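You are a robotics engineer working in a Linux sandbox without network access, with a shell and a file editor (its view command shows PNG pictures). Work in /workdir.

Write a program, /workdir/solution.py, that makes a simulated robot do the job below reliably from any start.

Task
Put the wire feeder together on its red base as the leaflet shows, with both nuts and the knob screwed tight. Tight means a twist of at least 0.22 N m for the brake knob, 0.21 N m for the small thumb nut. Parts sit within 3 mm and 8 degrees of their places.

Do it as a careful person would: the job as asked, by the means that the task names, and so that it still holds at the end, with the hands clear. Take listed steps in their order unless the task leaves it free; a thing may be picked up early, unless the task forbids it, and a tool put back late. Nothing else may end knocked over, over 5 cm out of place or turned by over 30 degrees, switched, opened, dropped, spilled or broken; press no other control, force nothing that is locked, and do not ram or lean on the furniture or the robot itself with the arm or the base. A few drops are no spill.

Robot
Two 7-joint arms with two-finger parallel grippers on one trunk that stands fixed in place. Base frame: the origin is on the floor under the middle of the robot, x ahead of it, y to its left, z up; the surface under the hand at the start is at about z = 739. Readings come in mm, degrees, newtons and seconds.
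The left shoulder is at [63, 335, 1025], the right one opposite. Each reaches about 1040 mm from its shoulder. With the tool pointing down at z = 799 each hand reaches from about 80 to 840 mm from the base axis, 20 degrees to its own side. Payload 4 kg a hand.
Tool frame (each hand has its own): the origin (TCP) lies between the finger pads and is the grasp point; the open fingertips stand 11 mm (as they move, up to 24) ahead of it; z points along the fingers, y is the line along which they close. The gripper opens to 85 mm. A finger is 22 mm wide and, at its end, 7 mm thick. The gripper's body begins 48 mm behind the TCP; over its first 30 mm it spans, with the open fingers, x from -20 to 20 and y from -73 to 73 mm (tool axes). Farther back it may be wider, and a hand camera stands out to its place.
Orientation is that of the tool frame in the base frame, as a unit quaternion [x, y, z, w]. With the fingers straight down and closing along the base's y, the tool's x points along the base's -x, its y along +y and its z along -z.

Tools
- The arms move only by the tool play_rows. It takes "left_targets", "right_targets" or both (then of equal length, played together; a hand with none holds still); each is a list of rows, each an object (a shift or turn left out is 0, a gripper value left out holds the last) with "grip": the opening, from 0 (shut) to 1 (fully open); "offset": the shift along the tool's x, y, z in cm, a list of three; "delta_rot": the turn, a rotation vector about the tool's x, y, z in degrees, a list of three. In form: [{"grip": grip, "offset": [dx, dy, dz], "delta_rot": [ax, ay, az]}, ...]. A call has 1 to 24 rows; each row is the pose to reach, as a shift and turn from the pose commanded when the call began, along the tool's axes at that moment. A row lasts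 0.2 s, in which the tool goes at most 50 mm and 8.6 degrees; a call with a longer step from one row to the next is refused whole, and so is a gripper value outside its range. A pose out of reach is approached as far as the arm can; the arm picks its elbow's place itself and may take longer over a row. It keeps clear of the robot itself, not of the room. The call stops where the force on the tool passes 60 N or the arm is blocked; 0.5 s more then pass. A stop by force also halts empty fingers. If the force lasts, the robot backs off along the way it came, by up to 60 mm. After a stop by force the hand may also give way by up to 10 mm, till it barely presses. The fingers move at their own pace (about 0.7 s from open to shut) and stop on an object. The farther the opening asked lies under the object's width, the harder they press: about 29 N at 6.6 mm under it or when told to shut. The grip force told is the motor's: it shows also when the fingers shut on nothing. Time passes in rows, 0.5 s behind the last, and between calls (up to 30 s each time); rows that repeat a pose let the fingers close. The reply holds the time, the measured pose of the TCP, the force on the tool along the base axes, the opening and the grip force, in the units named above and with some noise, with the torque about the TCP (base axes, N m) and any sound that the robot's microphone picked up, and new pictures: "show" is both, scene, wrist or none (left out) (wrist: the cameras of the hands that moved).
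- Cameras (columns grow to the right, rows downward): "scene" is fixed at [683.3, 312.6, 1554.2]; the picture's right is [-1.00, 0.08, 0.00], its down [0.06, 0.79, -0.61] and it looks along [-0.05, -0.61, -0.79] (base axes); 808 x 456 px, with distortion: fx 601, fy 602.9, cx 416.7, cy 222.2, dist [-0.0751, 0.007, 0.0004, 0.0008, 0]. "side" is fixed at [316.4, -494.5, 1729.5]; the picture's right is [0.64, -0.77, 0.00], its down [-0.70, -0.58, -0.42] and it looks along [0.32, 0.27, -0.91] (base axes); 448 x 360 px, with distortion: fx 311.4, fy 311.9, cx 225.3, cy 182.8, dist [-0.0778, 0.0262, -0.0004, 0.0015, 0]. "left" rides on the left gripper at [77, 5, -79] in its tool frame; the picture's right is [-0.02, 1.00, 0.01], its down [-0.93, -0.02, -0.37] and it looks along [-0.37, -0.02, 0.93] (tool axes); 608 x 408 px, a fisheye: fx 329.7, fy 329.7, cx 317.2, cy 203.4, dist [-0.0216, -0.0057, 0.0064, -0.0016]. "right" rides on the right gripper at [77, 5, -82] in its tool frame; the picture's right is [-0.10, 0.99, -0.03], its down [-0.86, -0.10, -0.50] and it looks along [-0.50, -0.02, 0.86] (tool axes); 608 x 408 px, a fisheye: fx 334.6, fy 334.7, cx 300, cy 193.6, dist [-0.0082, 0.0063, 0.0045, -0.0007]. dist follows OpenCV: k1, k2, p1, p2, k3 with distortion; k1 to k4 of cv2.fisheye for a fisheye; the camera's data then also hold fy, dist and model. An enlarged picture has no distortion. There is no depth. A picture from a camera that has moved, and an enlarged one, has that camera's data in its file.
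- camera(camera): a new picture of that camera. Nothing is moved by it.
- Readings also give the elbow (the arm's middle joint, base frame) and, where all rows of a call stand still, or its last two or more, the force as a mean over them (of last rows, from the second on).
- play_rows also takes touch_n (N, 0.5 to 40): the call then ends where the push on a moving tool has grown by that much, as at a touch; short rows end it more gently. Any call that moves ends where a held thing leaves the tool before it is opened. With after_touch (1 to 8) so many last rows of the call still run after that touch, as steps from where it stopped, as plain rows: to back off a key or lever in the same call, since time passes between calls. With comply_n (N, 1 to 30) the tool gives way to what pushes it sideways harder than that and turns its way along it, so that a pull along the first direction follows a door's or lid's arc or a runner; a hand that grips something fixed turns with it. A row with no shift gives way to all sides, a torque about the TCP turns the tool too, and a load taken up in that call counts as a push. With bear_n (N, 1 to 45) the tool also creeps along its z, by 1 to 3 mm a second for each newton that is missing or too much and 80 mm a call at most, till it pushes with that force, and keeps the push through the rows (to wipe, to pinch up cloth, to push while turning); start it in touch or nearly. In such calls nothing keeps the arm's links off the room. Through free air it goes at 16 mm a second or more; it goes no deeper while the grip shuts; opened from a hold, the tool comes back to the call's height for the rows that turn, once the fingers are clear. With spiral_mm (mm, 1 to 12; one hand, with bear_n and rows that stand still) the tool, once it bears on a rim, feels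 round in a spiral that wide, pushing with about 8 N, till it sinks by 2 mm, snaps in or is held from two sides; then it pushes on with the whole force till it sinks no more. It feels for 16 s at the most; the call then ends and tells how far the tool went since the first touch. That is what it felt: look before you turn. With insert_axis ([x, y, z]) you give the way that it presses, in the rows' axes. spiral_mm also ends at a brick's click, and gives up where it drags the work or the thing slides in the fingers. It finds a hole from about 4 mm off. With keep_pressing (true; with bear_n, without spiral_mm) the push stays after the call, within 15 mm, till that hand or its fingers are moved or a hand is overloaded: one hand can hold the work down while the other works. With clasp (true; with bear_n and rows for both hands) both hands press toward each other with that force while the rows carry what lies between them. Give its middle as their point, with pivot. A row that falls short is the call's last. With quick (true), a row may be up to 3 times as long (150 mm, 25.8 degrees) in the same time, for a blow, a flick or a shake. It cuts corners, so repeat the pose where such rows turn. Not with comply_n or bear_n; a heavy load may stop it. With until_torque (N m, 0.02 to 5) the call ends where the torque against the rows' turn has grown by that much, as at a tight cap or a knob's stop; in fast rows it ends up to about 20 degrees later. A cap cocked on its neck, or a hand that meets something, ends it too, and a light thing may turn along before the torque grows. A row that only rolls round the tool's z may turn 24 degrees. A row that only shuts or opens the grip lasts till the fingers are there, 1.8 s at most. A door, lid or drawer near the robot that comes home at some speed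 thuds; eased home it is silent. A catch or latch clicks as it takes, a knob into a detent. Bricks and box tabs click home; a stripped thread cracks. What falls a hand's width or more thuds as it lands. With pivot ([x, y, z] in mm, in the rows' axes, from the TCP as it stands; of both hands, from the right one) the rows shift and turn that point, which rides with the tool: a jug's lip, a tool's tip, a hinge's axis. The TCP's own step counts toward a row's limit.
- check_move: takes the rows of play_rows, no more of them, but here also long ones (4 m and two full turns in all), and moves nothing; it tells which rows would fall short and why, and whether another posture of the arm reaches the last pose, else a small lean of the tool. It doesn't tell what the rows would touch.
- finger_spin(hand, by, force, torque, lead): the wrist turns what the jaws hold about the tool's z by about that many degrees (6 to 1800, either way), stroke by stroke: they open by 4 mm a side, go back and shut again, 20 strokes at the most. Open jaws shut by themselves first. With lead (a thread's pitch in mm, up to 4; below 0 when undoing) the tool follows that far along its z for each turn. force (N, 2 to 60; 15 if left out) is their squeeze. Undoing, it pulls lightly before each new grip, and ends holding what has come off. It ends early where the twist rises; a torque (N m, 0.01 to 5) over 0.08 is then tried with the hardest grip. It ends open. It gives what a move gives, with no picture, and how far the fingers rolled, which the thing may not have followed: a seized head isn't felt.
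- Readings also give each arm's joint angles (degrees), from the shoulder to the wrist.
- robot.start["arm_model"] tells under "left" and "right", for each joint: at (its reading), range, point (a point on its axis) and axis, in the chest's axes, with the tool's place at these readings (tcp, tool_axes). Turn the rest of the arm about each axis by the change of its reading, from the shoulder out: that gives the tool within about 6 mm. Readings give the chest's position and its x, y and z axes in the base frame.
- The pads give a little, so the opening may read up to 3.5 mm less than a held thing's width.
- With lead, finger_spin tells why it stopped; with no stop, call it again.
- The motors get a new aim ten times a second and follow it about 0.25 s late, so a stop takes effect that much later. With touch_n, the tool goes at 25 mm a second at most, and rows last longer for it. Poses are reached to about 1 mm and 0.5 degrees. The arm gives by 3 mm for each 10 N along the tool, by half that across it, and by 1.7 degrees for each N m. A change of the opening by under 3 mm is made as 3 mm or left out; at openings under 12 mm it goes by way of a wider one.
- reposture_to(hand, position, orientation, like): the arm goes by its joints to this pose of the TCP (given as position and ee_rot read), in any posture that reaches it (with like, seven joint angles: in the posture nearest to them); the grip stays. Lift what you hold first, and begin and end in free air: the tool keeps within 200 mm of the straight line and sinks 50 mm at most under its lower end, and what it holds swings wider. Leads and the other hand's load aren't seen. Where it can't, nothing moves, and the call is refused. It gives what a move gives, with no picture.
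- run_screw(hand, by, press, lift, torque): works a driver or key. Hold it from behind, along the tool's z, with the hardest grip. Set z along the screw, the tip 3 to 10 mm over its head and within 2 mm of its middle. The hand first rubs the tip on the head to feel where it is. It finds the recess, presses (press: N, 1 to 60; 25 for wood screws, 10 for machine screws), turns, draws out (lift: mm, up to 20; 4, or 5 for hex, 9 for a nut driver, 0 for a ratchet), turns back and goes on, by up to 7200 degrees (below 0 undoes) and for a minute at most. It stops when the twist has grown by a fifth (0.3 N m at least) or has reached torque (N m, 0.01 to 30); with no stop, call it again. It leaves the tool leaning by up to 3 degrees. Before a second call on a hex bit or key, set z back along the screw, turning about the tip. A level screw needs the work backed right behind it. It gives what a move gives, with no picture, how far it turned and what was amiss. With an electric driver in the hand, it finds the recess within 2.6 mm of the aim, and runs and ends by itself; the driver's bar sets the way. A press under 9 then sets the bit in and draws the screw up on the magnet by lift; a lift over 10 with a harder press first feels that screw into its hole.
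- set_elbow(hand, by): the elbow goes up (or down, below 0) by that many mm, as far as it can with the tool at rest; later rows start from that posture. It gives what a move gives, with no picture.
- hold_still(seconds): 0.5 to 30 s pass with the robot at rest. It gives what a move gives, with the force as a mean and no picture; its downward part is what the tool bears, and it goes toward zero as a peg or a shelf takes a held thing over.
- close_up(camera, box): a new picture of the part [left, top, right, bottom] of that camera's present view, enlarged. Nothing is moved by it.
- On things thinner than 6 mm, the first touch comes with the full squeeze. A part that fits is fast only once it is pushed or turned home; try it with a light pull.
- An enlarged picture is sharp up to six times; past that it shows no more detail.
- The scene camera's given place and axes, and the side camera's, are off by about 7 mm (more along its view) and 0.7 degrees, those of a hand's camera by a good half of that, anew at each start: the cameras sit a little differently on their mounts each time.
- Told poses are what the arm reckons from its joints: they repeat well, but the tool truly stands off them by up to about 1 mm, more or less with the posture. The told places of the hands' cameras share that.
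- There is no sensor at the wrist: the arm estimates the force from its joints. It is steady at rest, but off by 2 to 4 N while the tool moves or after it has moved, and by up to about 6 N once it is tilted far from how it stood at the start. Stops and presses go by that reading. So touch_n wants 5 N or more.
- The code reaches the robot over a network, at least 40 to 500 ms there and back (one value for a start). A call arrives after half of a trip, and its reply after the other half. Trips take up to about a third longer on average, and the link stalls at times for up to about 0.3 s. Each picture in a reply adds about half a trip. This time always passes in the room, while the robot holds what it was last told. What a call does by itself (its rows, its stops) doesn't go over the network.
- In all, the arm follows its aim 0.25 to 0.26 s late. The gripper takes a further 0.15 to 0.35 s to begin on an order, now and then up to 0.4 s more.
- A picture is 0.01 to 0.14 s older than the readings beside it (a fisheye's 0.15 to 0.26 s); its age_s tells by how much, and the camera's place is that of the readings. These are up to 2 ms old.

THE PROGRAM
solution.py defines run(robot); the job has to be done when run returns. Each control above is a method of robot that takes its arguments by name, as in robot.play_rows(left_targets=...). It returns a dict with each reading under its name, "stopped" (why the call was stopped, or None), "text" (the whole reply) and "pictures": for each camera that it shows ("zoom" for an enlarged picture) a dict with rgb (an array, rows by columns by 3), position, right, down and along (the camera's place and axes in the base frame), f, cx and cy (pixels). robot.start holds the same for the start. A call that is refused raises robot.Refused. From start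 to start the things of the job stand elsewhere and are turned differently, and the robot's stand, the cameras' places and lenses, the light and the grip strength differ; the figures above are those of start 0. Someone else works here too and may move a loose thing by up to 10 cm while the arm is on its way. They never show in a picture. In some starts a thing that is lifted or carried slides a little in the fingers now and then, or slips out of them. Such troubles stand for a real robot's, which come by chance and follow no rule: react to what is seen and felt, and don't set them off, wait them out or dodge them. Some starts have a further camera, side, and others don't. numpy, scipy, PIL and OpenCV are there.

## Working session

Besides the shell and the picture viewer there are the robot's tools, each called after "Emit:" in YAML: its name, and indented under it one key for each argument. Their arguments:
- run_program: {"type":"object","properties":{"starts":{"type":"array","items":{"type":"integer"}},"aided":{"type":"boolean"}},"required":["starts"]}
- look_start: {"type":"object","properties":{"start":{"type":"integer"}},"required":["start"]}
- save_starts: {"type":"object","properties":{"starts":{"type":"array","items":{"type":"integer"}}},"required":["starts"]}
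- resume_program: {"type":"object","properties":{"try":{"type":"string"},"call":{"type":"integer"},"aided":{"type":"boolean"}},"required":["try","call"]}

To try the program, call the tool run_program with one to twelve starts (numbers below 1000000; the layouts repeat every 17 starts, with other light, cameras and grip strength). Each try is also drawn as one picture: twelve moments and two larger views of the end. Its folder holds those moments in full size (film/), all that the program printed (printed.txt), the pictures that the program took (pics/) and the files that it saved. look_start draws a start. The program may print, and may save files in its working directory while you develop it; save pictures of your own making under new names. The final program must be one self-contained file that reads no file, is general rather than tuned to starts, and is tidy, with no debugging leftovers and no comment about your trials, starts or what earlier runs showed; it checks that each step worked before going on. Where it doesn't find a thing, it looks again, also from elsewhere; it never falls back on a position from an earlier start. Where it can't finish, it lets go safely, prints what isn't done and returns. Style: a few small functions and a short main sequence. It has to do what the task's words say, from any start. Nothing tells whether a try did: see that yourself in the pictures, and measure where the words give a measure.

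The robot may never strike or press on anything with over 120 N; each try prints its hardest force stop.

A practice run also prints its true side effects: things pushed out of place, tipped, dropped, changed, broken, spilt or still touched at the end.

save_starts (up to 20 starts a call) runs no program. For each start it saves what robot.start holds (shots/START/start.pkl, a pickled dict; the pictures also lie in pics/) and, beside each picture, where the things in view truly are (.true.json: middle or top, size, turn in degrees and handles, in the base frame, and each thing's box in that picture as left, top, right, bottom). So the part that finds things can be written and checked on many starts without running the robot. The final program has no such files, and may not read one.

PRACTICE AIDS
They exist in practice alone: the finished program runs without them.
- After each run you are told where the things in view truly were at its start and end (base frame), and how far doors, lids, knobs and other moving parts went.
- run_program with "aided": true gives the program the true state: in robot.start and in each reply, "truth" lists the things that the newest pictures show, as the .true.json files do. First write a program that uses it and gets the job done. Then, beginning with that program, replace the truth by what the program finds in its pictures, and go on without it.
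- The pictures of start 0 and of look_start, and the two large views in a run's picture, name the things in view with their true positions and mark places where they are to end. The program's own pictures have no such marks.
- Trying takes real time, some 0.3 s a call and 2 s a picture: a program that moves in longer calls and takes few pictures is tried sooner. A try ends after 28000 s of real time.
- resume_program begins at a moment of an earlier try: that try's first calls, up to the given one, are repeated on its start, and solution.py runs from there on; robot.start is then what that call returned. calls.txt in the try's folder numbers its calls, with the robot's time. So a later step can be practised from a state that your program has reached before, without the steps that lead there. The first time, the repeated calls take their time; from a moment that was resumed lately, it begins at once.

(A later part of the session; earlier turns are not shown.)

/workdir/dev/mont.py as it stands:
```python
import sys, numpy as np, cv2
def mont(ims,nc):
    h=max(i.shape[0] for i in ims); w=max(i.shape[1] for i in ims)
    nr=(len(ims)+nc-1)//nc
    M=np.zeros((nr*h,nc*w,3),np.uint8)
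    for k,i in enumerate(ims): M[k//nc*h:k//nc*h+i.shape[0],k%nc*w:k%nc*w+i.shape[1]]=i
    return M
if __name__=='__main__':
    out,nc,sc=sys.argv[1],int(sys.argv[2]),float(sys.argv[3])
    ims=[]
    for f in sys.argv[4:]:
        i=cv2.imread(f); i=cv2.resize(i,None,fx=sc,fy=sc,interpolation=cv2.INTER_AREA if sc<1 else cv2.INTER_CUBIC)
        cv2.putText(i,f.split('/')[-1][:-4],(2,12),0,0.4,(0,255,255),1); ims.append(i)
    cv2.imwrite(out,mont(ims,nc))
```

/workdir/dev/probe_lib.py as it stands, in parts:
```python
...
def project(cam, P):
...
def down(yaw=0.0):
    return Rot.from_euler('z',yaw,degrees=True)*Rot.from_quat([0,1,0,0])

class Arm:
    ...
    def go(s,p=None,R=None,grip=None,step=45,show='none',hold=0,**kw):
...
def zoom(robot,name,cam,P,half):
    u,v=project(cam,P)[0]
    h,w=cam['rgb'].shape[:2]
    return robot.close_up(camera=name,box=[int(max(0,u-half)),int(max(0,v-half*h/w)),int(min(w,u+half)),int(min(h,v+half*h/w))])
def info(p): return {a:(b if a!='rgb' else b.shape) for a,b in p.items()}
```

View /workdir/view/a.png

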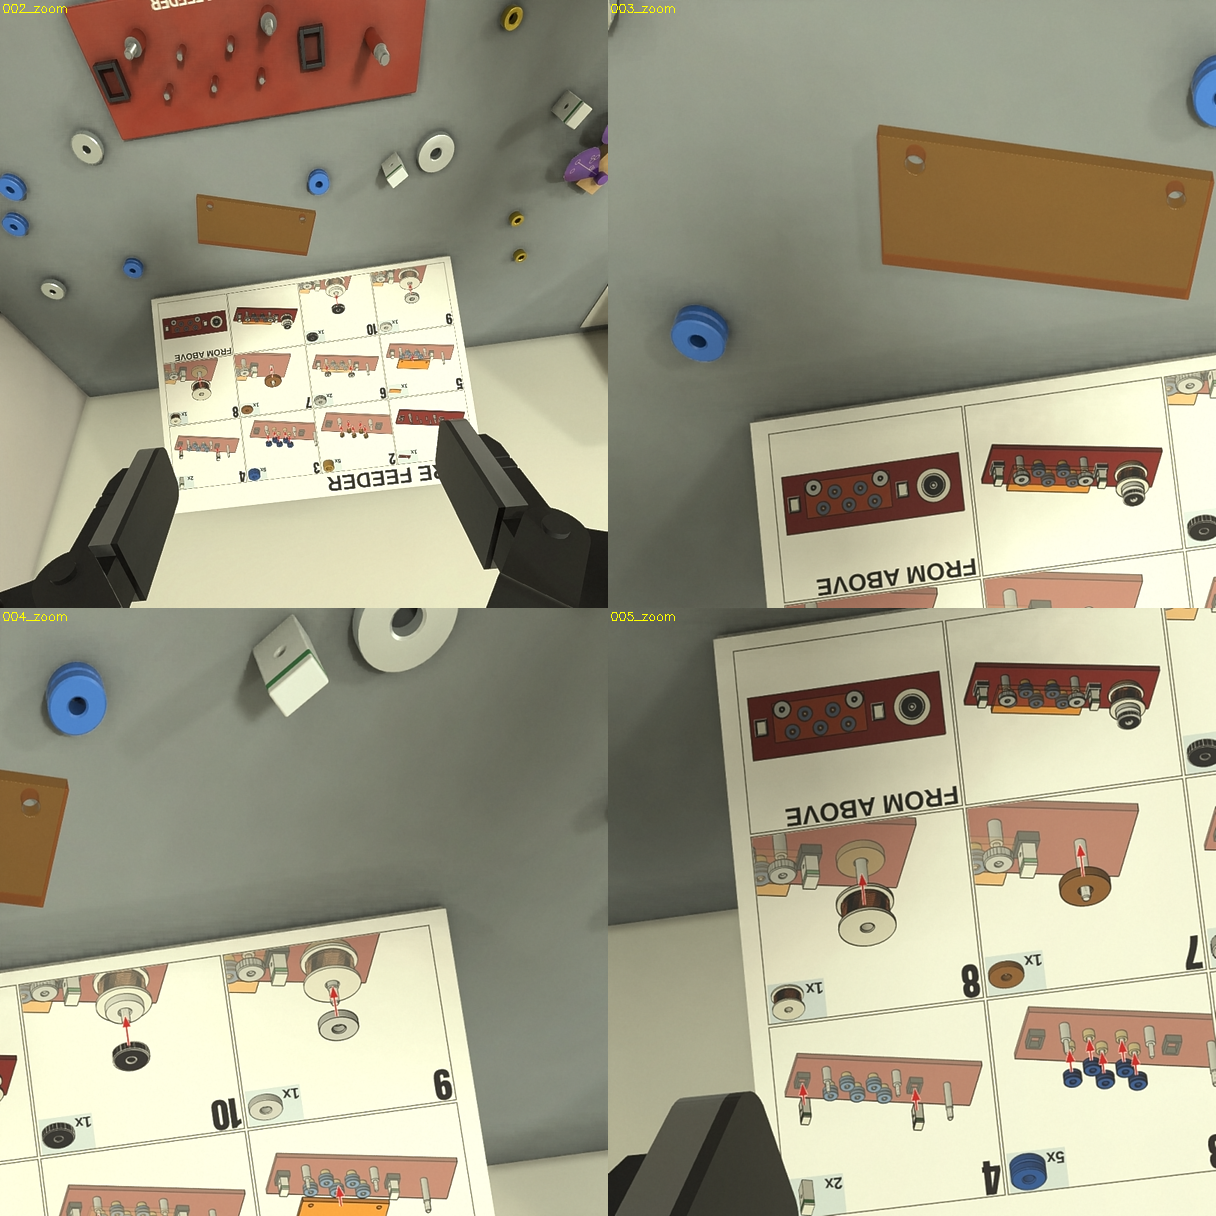

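View /workdir/view/b.png

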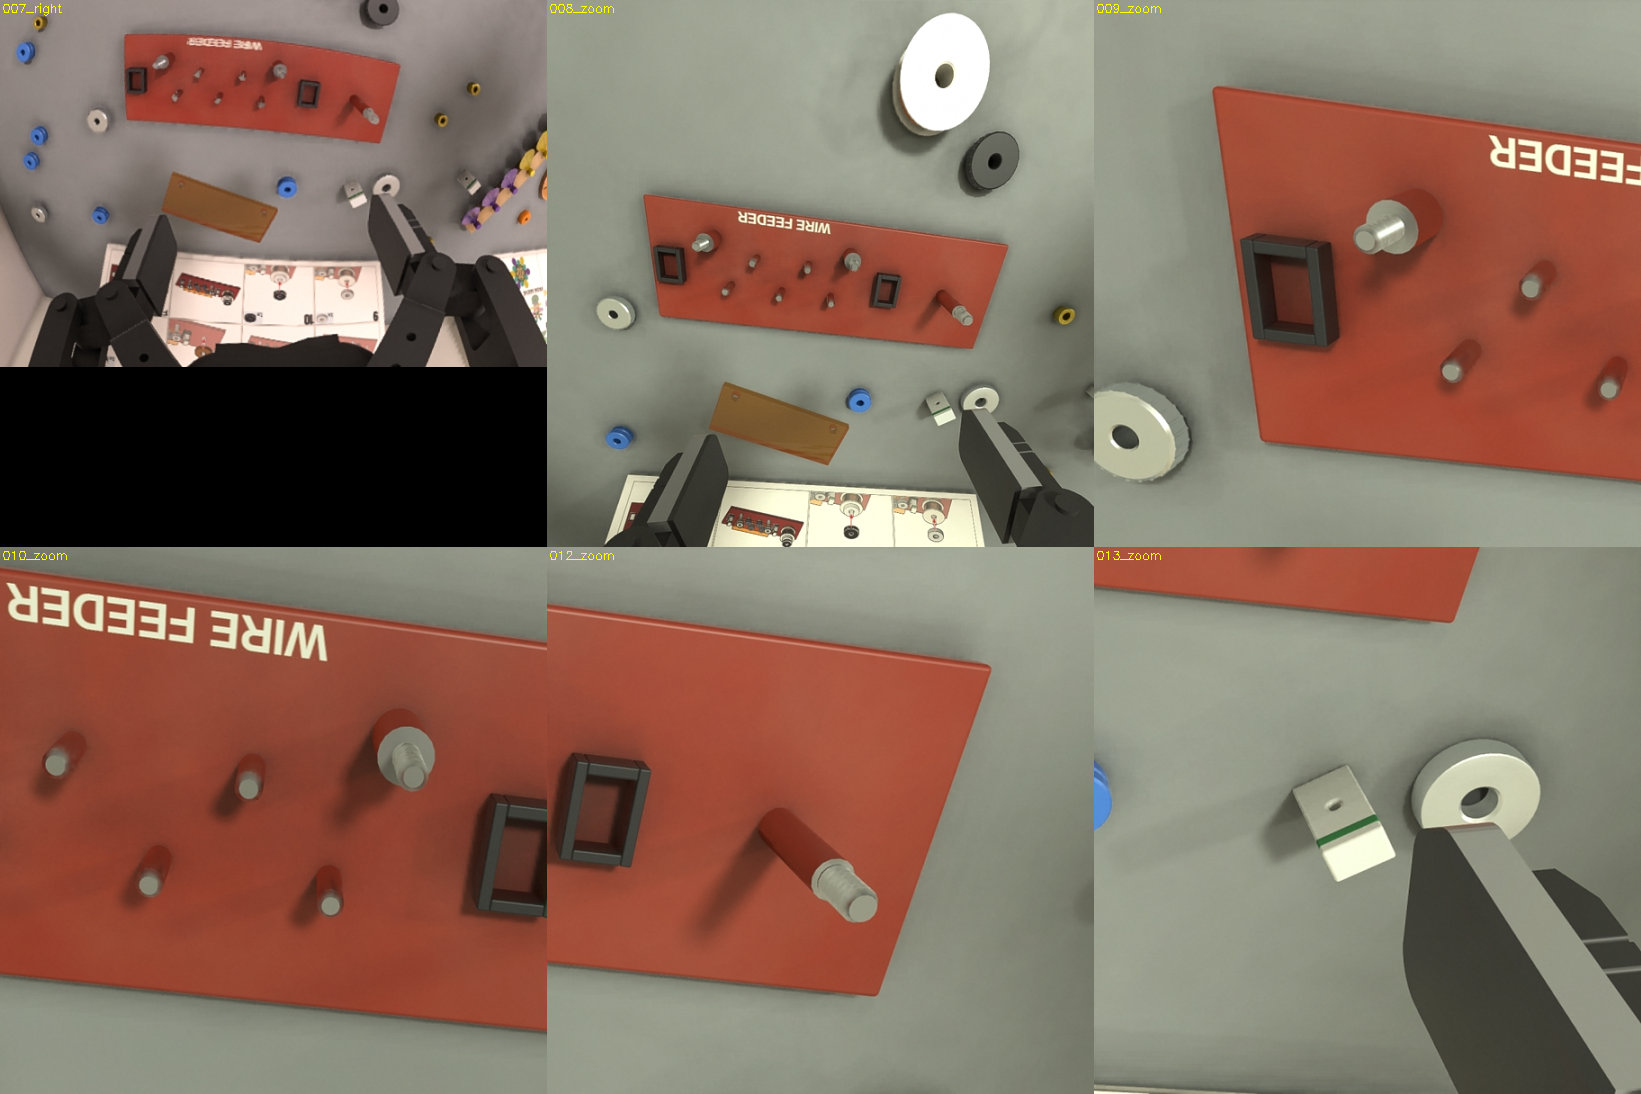

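```bash
cd /workdir; cat >> dev/probe_lib.py <<'EOF'
def ray(cam,uv):
    uv=np.atleast_2d(np.asarray(uv,float))
    a=(uv[:,0]-cam['cx'])/cam['f']; b=(uv[:,1]-cam['cy'])/cam.get('fy',cam['f'])
    d=cam.get('dist')
    if cam.get('model')=='fisheye':
        td=np.hypot(a,b)+1e-12; t=td.copy()
        for _ in range(10): t=td/(1+d[0]*t**2+d[1]*t**4+d[2]*t**6+d[3]*t**8)
        v=np.stack([a/td*np.sin(t),b/td*np.sin(t),np.cos(t)],-1)
    else:
        if d is not None:
            p=cv2.undistortPoints(np.stack([a,b],-1)[:,None],np.eye(3),np.array(d,float))[:,0]; a,b=p[:,0],p[:,1]
        v=np.stack([a,b,np.ones_like(a)],-1)
    v=v@np.array([cam['right'],cam['down'],cam['along']])
    return v/np.linalg.norm(v,axis=1,keepdims=True)
def onplane(cam,uv,z):
    v=ray(cam,uv); return cam['position']+v*((z-cam['position'][2])/v[:,2])[:,None]
def load(f):
    c=json.load(open(f[:-4]+'.json')); c={k:(np.array(v) if isinstance(v,list) else v) for k,v in c.items()}
    c['rgb']=np.array(Image.open(f).convert('RGB')); return c
EOF
python3 - <<'EOF'
import sys; sys.path.insert(0,'dev')
from probe_lib import *
z=load('runs/002_start0/pics/002_zoom.png'); c=load('runs/002_start0/pics/001_right.png')
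src=np.float32([[0,0],[4,0],[4,3],[0,3]]); dst=np.float32([[475,447],[178,492],[160,304],[440,266]])
H=cv2.getPerspectiveTransform(src,dst)
out=[]
for r in range(3):
    for k in range(4):
        p=cv2.perspectiveTransform(np.float32([[[k+.5,r+.5]]]),H)[0]
        out.append(project(c,c['position']+ray(z,p)*400)[0].round().astype(int).tolist())
print(out)
for uv in [(87,147),(53,290),(255,225)]: print(onplane(z,uv,748))
c=load('runs/002_start0/pics/000_right.png'); print(onplane(c,(391,111),750))
EOF
```

```text
[[409, 218], [349, 228], [286, 237], [223, 246], [400, 166], [341, 174], [278, 183], [217, 192], [390, 117], [332, 123], [272, 131], [212, 141]]
[[ 598.06700104 -460.16366169  748.        ]]
[[ 714.60575932 -625.87326368  748.        ]]
[[ 729.45353025 -346.87444034  748.        ]]
[[ 515.34996775 -161.63004983  750.        ]]
```

```bash
cd /workdir; cat dev/probe_lib.py > solution.py; cat >> solution.py <<'EOF'

def run(robot):
    a=Arm(robot,'right')
    R=down(-15)*Rot.from_euler('y',-25,degrees=True)
    o=a.go([600,-270,1120],R,show='wrist',hold=2)
    for u,v in [[409, 218], [349, 228], [286, 237], [223, 246], [400, 166], [341, 174], [278, 183], [217, 192], [390, 117], [332, 123], [272, 131], [212, 141]]:
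        z=robot.close_up(camera='right',box=[u-32,v-30,u+32,v+30])
    o=a.go([620,-200,900],down(0),show='wrist',hold=2)
    cam=o['pictures']['right']
    for P in ([720,-185,756],[709,-262,745],[725,-140,744],[640,-75,744],[610,-190,775]):
        z=zoom(robot,'right',cam,P,45); print(z['text'],info(z['pictures']['zoom']))
    R=down(0)*Rot.from_euler('y',-40,degrees=True)
    o=a.go([400,-200,950],R)
    o=a.go([400,-200,830],R,show='wrist',hold=2)
    cam=o['pictures']['right']
    for P in ([720,-185,756],[472,-200,754],[515,-161,745],[610,-190,775],[580,-290,765],[570,-370,760],[598,-460,748]):
        z=zoom(robot,'right',cam,P,45); print(z['text'],info(z['pictures']['zoom']))
EOF
```

```text
(no output)
```

Emit:
run_program:
  starts: [0]
  aided: true

```text
start 0: the program ran to its end; ended at 16 s after 28 calls; force stops 0; side effects: none; picture: runs/003_start0/film.png
truly, at the start (base frame, mm): feeder base middle [590.0, -281.0, 776.0], turned -102.0 degrees; cork brake ring middle [347.0, -423.0, 744.0], turned 24.0 degrees; feed spool middle [472.0, -200.0, 754.0], turned 144.0 degrees; wide pressure ring middle [725.0, -140.0, 744.0], turned -93.0 degrees; brass bush middle [898.0, -39.0, 744.0], turned 69.0 degrees; grooved roller middle [709.0, -262.0, 745.0], turned -45.0 degrees; brass bush middle [601.0, -31.0, 744.0], turned 10.0 degrees; grooved roller middle [727.0, -512.0, 745.0], turned 156.0 degrees; brass bush middle [640.0, -75.0, 744.0], turned 81.0 degrees; grooved roller middle [633.0, -592.0, 745.0], turned 120.0 degrees; brass bush middle [473.0, -509.0, 744.0], turned -50.0 degrees; grooved roller middle [602.0, -559.0, 745.0], turned -139.0 degrees; brass bush middle [838.0, -50.0, 744.0], turned -97.0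 degrees; grooved roller middle [498.0, -540.0, 745.0], turned 80.0 degrees; wire guide middle [725.0, -18.0, 756.0], turned 47.0 degrees; wire guide middle [720.0, -185.0, 756.0], turned -156.0 degrees
truly, at the end (base frame, mm): feeder base middle [590.0, -281.0, 776.0], turned -102.0 degrees; cork brake ring middle [347.0, -423.0, 744.0], turned 24.0 degrees; feed spool middle [472.0, -200.0, 754.0], turned 144.0 degrees; wide pressure ring middle [725.0, -140.0, 744.0], turned -93.0 degrees; brass bush middle [898.0, -39.0, 744.0], turned 69.0 degrees; grooved roller middle [709.0, -262.0, 745.0], turned -45.0 degrees; brass bush middle [601.0, -31.0, 744.0], turned 10.0 degrees; grooved roller middle [727.0, -512.0, 745.0], turned 156.0 degrees; brass bush middle [640.0, -75.0, 744.0], turned 81.0 degrees; grooved roller middle [633.0, -592.0, 745.0], turned 120.0 degrees; brass bush middle [473.0, -509.0, 744.0], turned -50.0 degrees; grooved roller middle [602.0, -559.0, 745.0], turned -139.0 degrees; brass bush middle [838.0, -50.0, 744.0], turned -97.0 degrees; grooved roller middle [498.0, -540.0, 745.0], turned 80.0 degrees; wire guide middle [725.0, -18.0, 756.0], turned 47.0 degrees; wire guide middle [720.0, -185.0, 756.0], turned -156.0 degrees
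0.0223, -0.863 ]), 'f': 1722.6, 'cx': -549.7, 'cy': 654.4, 'age_s': 0.213, 'rgb': (608, 608, 3)}
6.49 times; it has an f, cx and cy of its own {'position': array([ 542.7, -195.1,  982.6]), 'right': array([0.1003, 0.9944, 0.033 ]), 'down': array([ 0.8575, -0.1032,  0.504 ]), 'along': array([ 0.5046, -0.0223, -0.8631]), 'f': 2170.4, 'cx': 255.8, 'cy': 796.4, 'age_s': 0.207, 'rgb': (608, 608, 3)}
6.67 times; it has an f, cx and cy of its own {'position': array([ 288.2, -194.5,  932.7]), 'right': array([0.0551, 0.9951, 0.0831]), 'down': array([ 0.3397, -0.097 ,  0.9355]), 'along': array([ 0.9389, -0.0233, -0.3434]), 'f': 2230.9, 'cx': 215.1, 'cy': 403.0, 'age_s': 0.211, 'rgb': (608, 608, 3)}
6.09 times; it has an f, cx and cy of its own {'position': array([ 288.3, -194.6,  932.8]), 'right': array([0.0554, 0.9949, 0.0832]), 'down': array([ 0.3395, -0.0971,  0.9356]), 'along': array([ 0.9389, -0.0236, -0.3432]), 'f': 2037.2, 'cx': 399.4, 'cy': 1231.3, 'age_s': 0.215, 'rgb': (608, 608, 3)}
6.18 times; it has an f, cx and cy of its own {'position': array([ 288.3, -194.6,  932.8]), 'right': array([0.0555, 0.9949, 0.0832]), 'down': array([ 0.3393, -0.0972,  0.9356]), 'along': array([ 0.939 , -0.0237, -0.343 ]), 'f': 2068.2, 'cx': 72.8, 'cy': 1084.1, 'age_s': 0.209, 'rgb': (608, 608, 3)}
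6.61 times; it has an f, cx and cy of its own {'position': array([ 288.3, -194.5,  932.9]), 'right': array([0.0555, 0.9949, 0.0832]), 'down': array([ 0.3392, -0.0972,  0.9357]), 'along': array([ 0.939 , -0.0237, -0.3429]), 'f': 2212.8, 'cx': 249.0, 'cy': 550.5, 'age_s': 0.214, 'rgb': (608, 608, 3)}
6.03 times; it has an f, cx and cy of its own {'position': array([ 288.3, -194.6,  932.9]), 'right': array([0.0555, 0.9949, 0.0832]), 'down': array([ 0.3392, -0.0972,  0.9357]), 'along': array([ 0.939 , -0.0237, -0.3429]), 'f': 2019.1, 'cx': 887.4, 'cy': 610.5, 'age_s': 0.208, 'rgb': (608, 608, 3)}
5.00 times; it has an f, cx and cy of its own {'position': array([ 288.3, -194.6,  932.9]), 'right': array([0.0555, 0.9949, 0.0832]), 'down': array([ 0.3392, -0.0972,  0.9357]), 'along': array([ 0.939 , -0.0237, -0.3429]), 'f': 1671.8, 'cx': 1218.8, 'cy': 570.1, 'age_s': 0.212, 'rgb': (608, 608, 3)}
4.18 times; it has an f, cx and cy of its own {'position': array([ 288.3, -194.6,  932.9]), 'right': array([0.0555, 0.9949, 0.0833]), 'down': array([ 0.3393, -0.0972,  0.9356]), 'along': array([ 0.939 , -0.0237, -0.343 ]), 'f': 1400.0, 'cx': 1361.5, 'cy': 481.8, 'age_s': 0.206, 'rgb': (608, 608, 3)}
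```

```bash
cd /workdir; P=runs/003_start0/pics; ls $P/*zoom.png | wc -l; python3 - <<'EOF'
import sys,glob; sys.path.insert(0,'dev')
from mont import *
fs=sorted(glob.glob('runs/003_start0/pics/*zoom.png'))
cv2.imwrite('view/a.png',mont([cv2.resize(cv2.imread(f)[::-1,::-1],None,fx=.7,fy=.7,interpolation=cv2.INTER_AREA) for f in fs[:12]],4))
cv2.imwrite('view/b.png',mont([cv2.resize(cv2.imread(f)[::-1,::-1],None,fx=.7,fy=.7,interpolation=cv2.INTER_AREA) for f in fs[12:]],4))
EOF
```

```text
24
```

View /workdir/view/a.png

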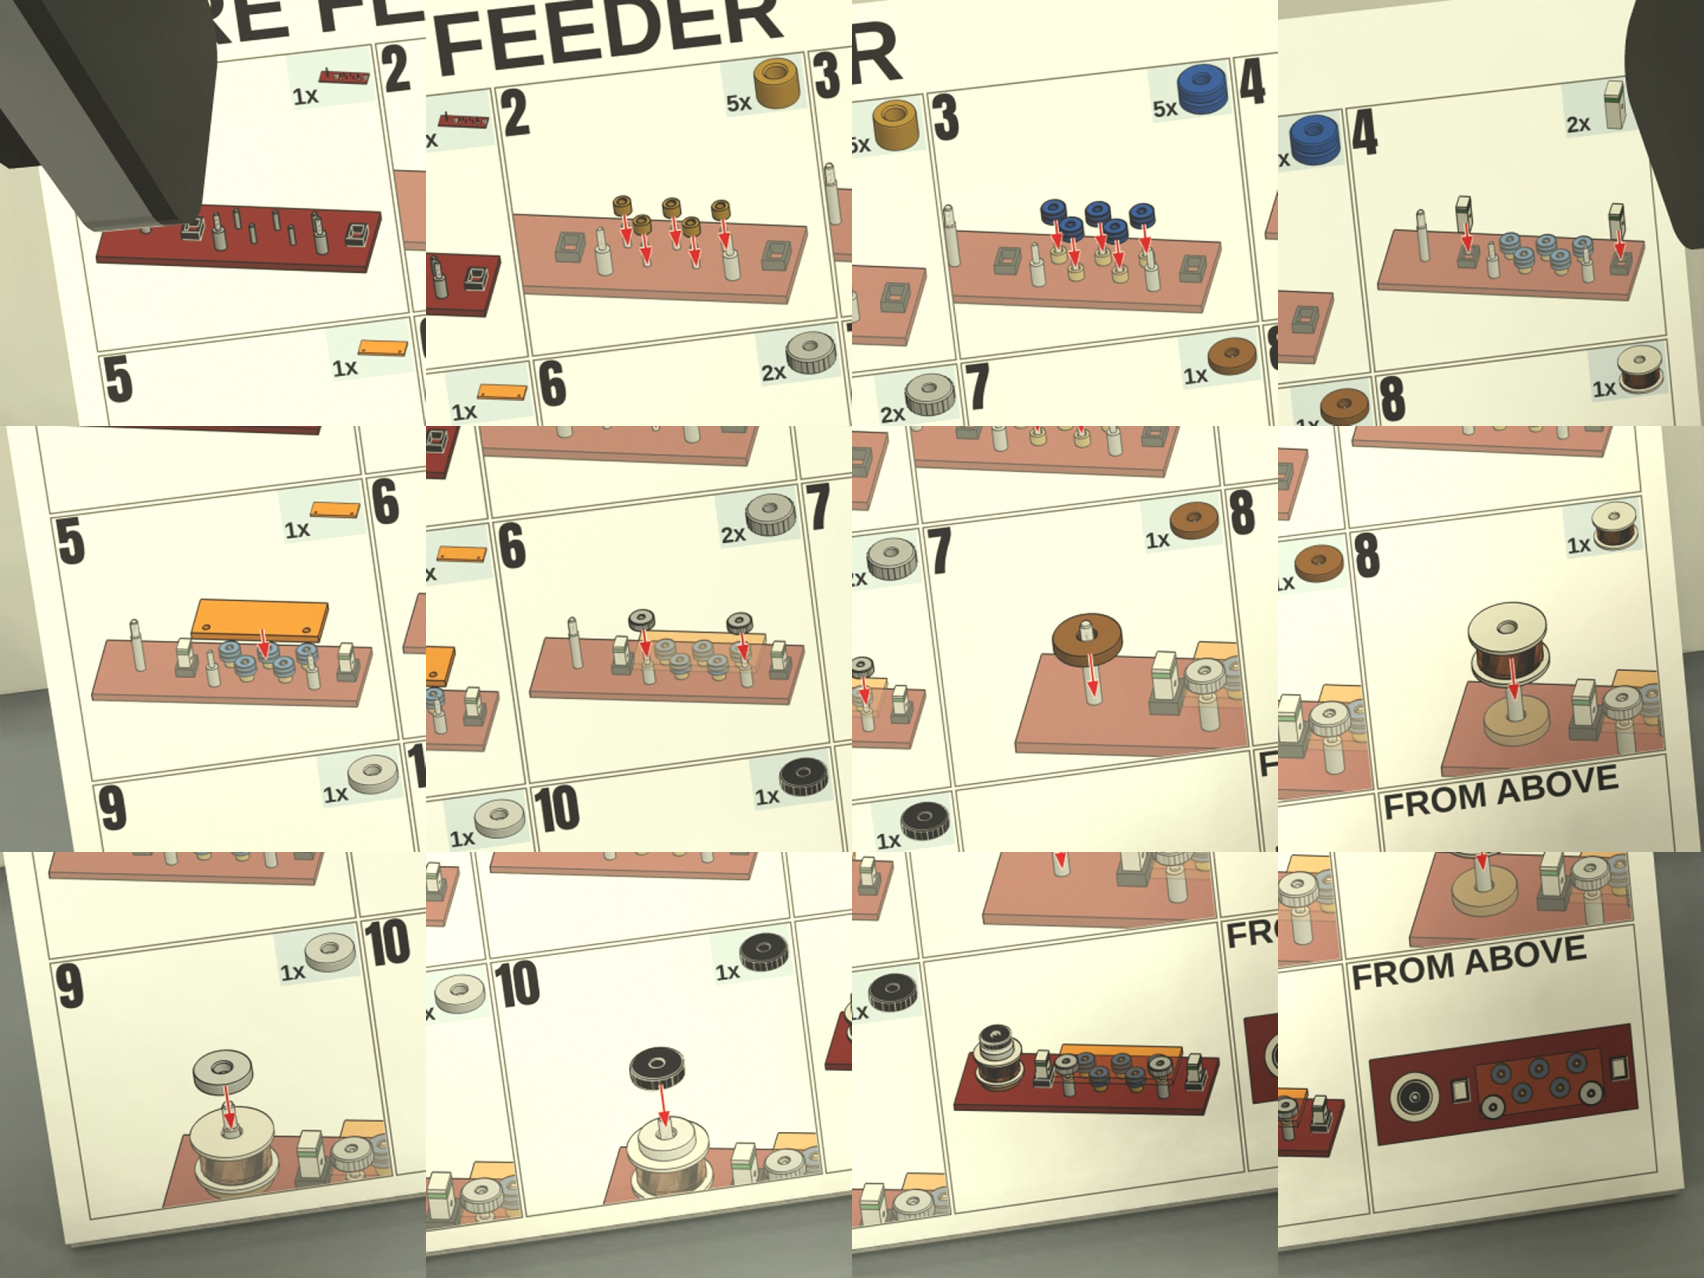

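View /workdir/view/b.png

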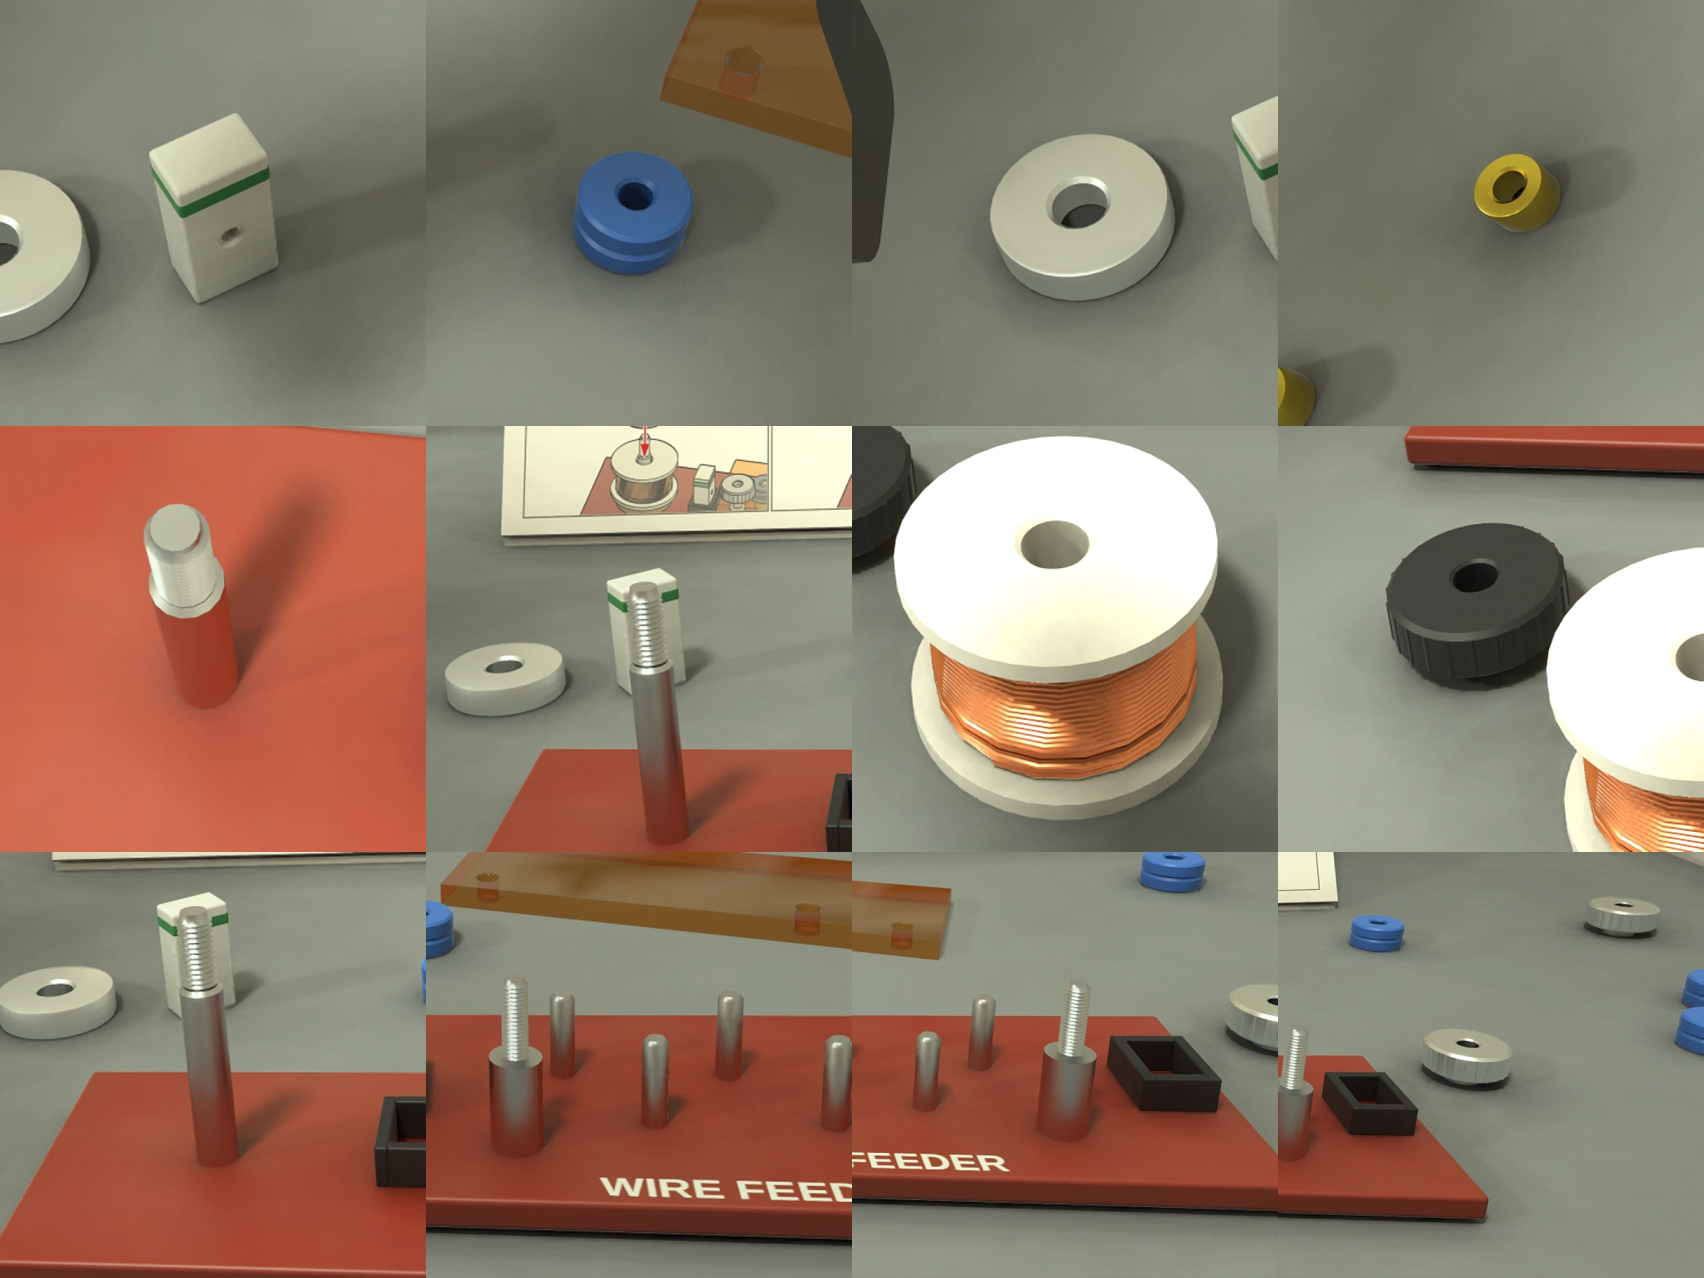

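Emit:
save_starts:
  starts: [17,18,19,20,34,35,51,100,1001,5002,77777,123456]

```text
shots/17: start.pkl, pics/000_scene.true.json, pics/000_right.true.json, pics/000_left.true.json, pics/000_side.true.json
shots/18: start.pkl, pics/000_scene.true.json, pics/000_right.true.json, pics/000_left.true.json, pics/000_side.true.json
shots/19: start.pkl, pics/000_scene.true.json, pics/000_right.true.json, pics/000_left.true.json, pics/000_side.true.json
shots/20: start.pkl, pics/000_scene.true.json, pics/000_right.true.json, pics/000_left.true.json, pics/000_side.true.json
shots/34: start.pkl, pics/000_scene.true.json, pics/000_right.true.json, pics/000_left.true.json, pics/000_side.true.json
shots/35: start.pkl, pics/000_scene.true.json, pics/000_right.true.json, pics/000_left.true.json, pics/000_side.true.json
shots/51: start.pkl, pics/000_scene.true.json, pics/000_right.true.json, pics/000_left.true.json, pics/000_side.true.json
shots/100: start.pkl, pics/000_scene.true.json, pics/000_right.true.json, pics/000_left.true.json, pics/000_side.true.json
shots/1001: start.pkl, pics/000_scene.true.json, pics/000_right.true.json, pics/000_left.true.json, pics/000_side.true.json
shots/5002: start.pkl, pics/000_scene.true.json, pics/000_right.true.json, pics/000_left.true.json, pics/000_side.true.json
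shots/77777: start.pkl, pics/000_scene.true.json, pics/000_right.true.json, pics/000_left.true.json, pics/000_side.true.json
shots/123456: start.pkl, pics/000_scene.true.json, pics/000_right.true.json, pics/000_left.true.json, pics/000_side.true.json
```

```bash
cd /workdir; cat > dev/truth.py <<'EOF'
import json,glob
def truth(s):
    T={}
    for f in glob.glob(f'/workdir/shots/{s}/pics/*.true.json'):
        for t in json.load(open(f))['things']:
            T[(t['name'],tuple(t['centre']))]=t
    return [t for k,t in sorted(T.items())]
EOF
python3 - <<'EOF'
import sys,os,pickle; sys.path.insert(0,'dev')
from truth import *
import numpy as np
for s in sorted(map(int,os.listdir('shots')),key=lambda s:(s%17,s)):
    T=truth(s); b=[t for t in T if t['name']=='feeder base'][0]
    P=np.array([t['centre'] for t in T]); d=np.hypot(P[:,0]-60,P[:,1]+330)
    st=pickle.load(open(f'shots/{s}/start.pkl','rb'))
    print(s%17,s,len(T),len(st['pictures']),b['centre'],b['yaw'],b['size'][0],'x',P[:,0].min(),P[:,0].max(),'y',P[:,1].min(),P[:,1].max(),'far',[(T[i]['name'].split()[-1],int(d[i])) for i in np.argsort(-d) if d[i]>715],[t['tilt'] for t in T if t['tilt']])
EOF
```

```text
0 0 16 4 [590.0, -281.0, 776.0] -102.0 277.0 x 347.0 898.0 y -592.0 -18.0 far [('bush', 887), ('bush', 826), ('guide', 734)] []
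0 17 16 4 [590.0, -281.0, 776.0] -102.0 277.0 x 347.0 898.0 y -592.0 -18.0 far [('bush', 887), ('bush', 826), ('guide', 734)] []
0 34 16 4 [590.0, -281.0, 776.0] -102.0 277.0 x 347.0 898.0 y -592.0 -18.0 far [('bush', 887), ('bush', 826), ('guide', 734)] []
0 51 16 4 [590.0, -281.0, 776.0] -102.0 277.0 x 347.0 898.0 y -592.0 -18.0 far [('bush', 887), ('bush', 826), ('guide', 734)] []
1 1 16 4 [542.0, -265.0, 784.0] -1.0 263.0 x 383.0 983.0 y -508.0 -30.0 far [('guide', 970), ('roller', 876), ('spool', 770), ('bush', 723)] []
1 18 16 4 [543.0, -265.0, 784.0] -1.0 263.0 x 383.0 983.0 y -508.0 -30.0 far [('guide', 970), ('roller', 876), ('spool', 770), ('bush', 723)] []
1 35 16 4 [543.0, -265.0, 784.0] -1.0 263.0 x 383.0 983.0 y -508.0 -30.0 far [('guide', 970), ('roller', 876), ('spool', 770), ('bush', 723)] []
2 2 16 4 [685.0, -219.0, 774.0] -102.0 281.0 x 484.0 827.0 y -531.0 94.0 far [('ring', 852), ('spool', 758), ('bush', 729)] []
2 19 16 4 [685.0, -219.0, 774.0] -102.0 281.0 x 484.0 827.0 y -531.0 94.0 far [('ring', 852), ('spool', 758), ('bush', 729)] []
2 77777 16 4 [685.0, -219.0, 774.0] -102.0 281.0 x 484.0 827.0 y -531.0 94.0 far [('ring', 852), ('spool', 758), ('bush', 729)] []
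2 123456 16 4 [685.0, -219.0, 774.0] -102.0 281.0 x 484.0 827.0 y -531.0 94.0 far [('ring', 852), ('spool', 757), ('bush', 729)] []
3 3 16 4 [571.0, -40.0, 773.0] -8.0 297.0 x 510.0 841.0 y -296.0 312.0 far [('spool', 935), ('guide', 874), ('bush', 855), ('roller', 830), ('roller', 825), ('bush', 791), ('bush', 787), ('guide', 719), ('bush', 717)] []
3 20 16 4 [571.0, -40.0, 773.0] -8.0 297.0 x 510.0 841.0 y -296.0 312.0 far [('spool', 935), ('guide', 874), ('bush', 856), ('roller', 831), ('roller', 825), ('bush', 791), ('bush', 787), ('guide', 719), ('bush', 717)] []
4 4 16 4 [583.0, -213.0, 775.0] -86.0 279.0 x 388.0 779.0 y -624.0 21.0 far [('guide', 782), ('ring', 752), ('bush', 752), ('bush', 749)] []
4 5002 16 4 [583.0, -213.0, 775.0] -86.0 279.0 x 388.0 779.0 y -624.0 21.0 far [('guide', 782), ('ring', 752), ('bush', 752), ('bush', 749)] []
5 5 16 4 [587.0, -121.0, 771.0] -95.0 280.0 x 442.0 884.0 y -490.0 89.0 far [('spool', 921), ('guide', 801), ('bush', 762), ('ring', 755), ('roller', 752)] []
6 6 16 4 [483.0, -82.0, 788.0] 43.0 297.0 x 483.0 828.0 y -395.0 292.0 far [('bush', 922), ('bush', 874), ('roller', 813), ('guide', 793), ('ring', 768), ('bush', 757), ('spool', 747), ('ring', 725), ('guide', 715)] []
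7 7 16 4 [665.0, -55.0, 778.0] -72.0 283.0 x 437.0 893.0 y -354.0 262.0 far [('roller', 885), ('roller', 833), ('ring', 828), ('guide', 827), ('bush', 741)] []
8 8 16 4 [553.0, -213.0, 772.0] -94.0 275.0 x 353.0 750.0 y -532.0 142.0 far [] []
9 9 16 4 [624.0, -157.0, 769.0] -110.0 273.0 x 458.0 796.0 y -421.0 198.0 far [('ring', 884), ('roller', 820), ('bush', 746), ('bush', 741), ('roller', 737), ('bush', 736)] []
10 10 16 4 [599.0, -156.0, 774.0] 0.0 295.0 x 409.0 813.0 y -390.0 174.0 far [('spool', 861), ('guide', 796), ('bush', 771), ('ring', 753), ('roller', 750)] []
11 11 16 4 [595.0, -152.0, 769.0] -97.0 283.0 x 421.0 829.0 y -509.0 157.0 far [('roller', 876), ('guide', 820), ('bush', 764), ('roller', 733), ('roller', 728)] []
12 12 16 4 [621.0, -288.0, 779.0] -107.0 260.0 x 452.0 847.0 y -660.0 -10.0 far [('guide', 809), ('bush', 791), ('bush', 748), ('spool', 716)] []
13 13 16 4 [649.0, -310.0, 772.0] -90.0 293.0 x 480.0 960.0 y -680.0 -93.0 far [('spool', 929), ('ring', 864), ('roller', 825), ('bush', 732), ('ring', 718)] []
14 14 16 4 [622.0, -200.0, 774.0] -92.0 286.0 x 418.0 881.0 y -475.0 93.0 far [('roller', 911), ('roller', 833), ('spool', 784), ('ring', 777)] []
15 15 16 4 [622.0, -195.0, 783.0] -89.0 284.0 x 397.0 869.0 y -483.0 119.0 far [('ring', 902)] []
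15 100 16 4 [622.0, -195.0, 783.0] -89.0 284.0 x 397.0 869.0 y -483.0 119.0 far [('ring', 902)] []
15 1001 16 4 [622.0, -195.0, 783.0] -89.0 284.0 x 397.0 869.0 y -483.0 119.0 far [('ring', 902)] []
16 16 16 4 [549.0, -204.0, 783.0] -75.0 289.0 x 389.0 748.0 y -528.0 118.0 far [('roller', 766), ('guide', 751), ('bush', 726)] []
```

```bash
cd /workdir; cat dev/probe_lib.py > solution.py; cat >> solution.py <<'EOF'

def run(robot):
    a=Arm(robot,'right'); b=Arm(robot,'left')
    b.go([b.p[0],b.p[1],1150]); 
    o=b.go([420,330,1150],down(0),show='wrist',hold=3)
    robot.close_up(camera='left',box=[130,0,478,348])
    for p,yaw in (([430,-350,1150],-30),([430,-300,1150],0),([600,-300,1150],0),([560,-50,1150],10),([400,-50,1150],0)):
        o=a.go(p,down(yaw),show='wrist',hold=3)
        robot.close_up(camera='right',box=[130,0,478,348])
    o=a.go([330,-300,1150],down(0)*Rot.from_euler('y',25,degrees=True),show='both',hold=3)
EOF
```

```text
(no output)
```

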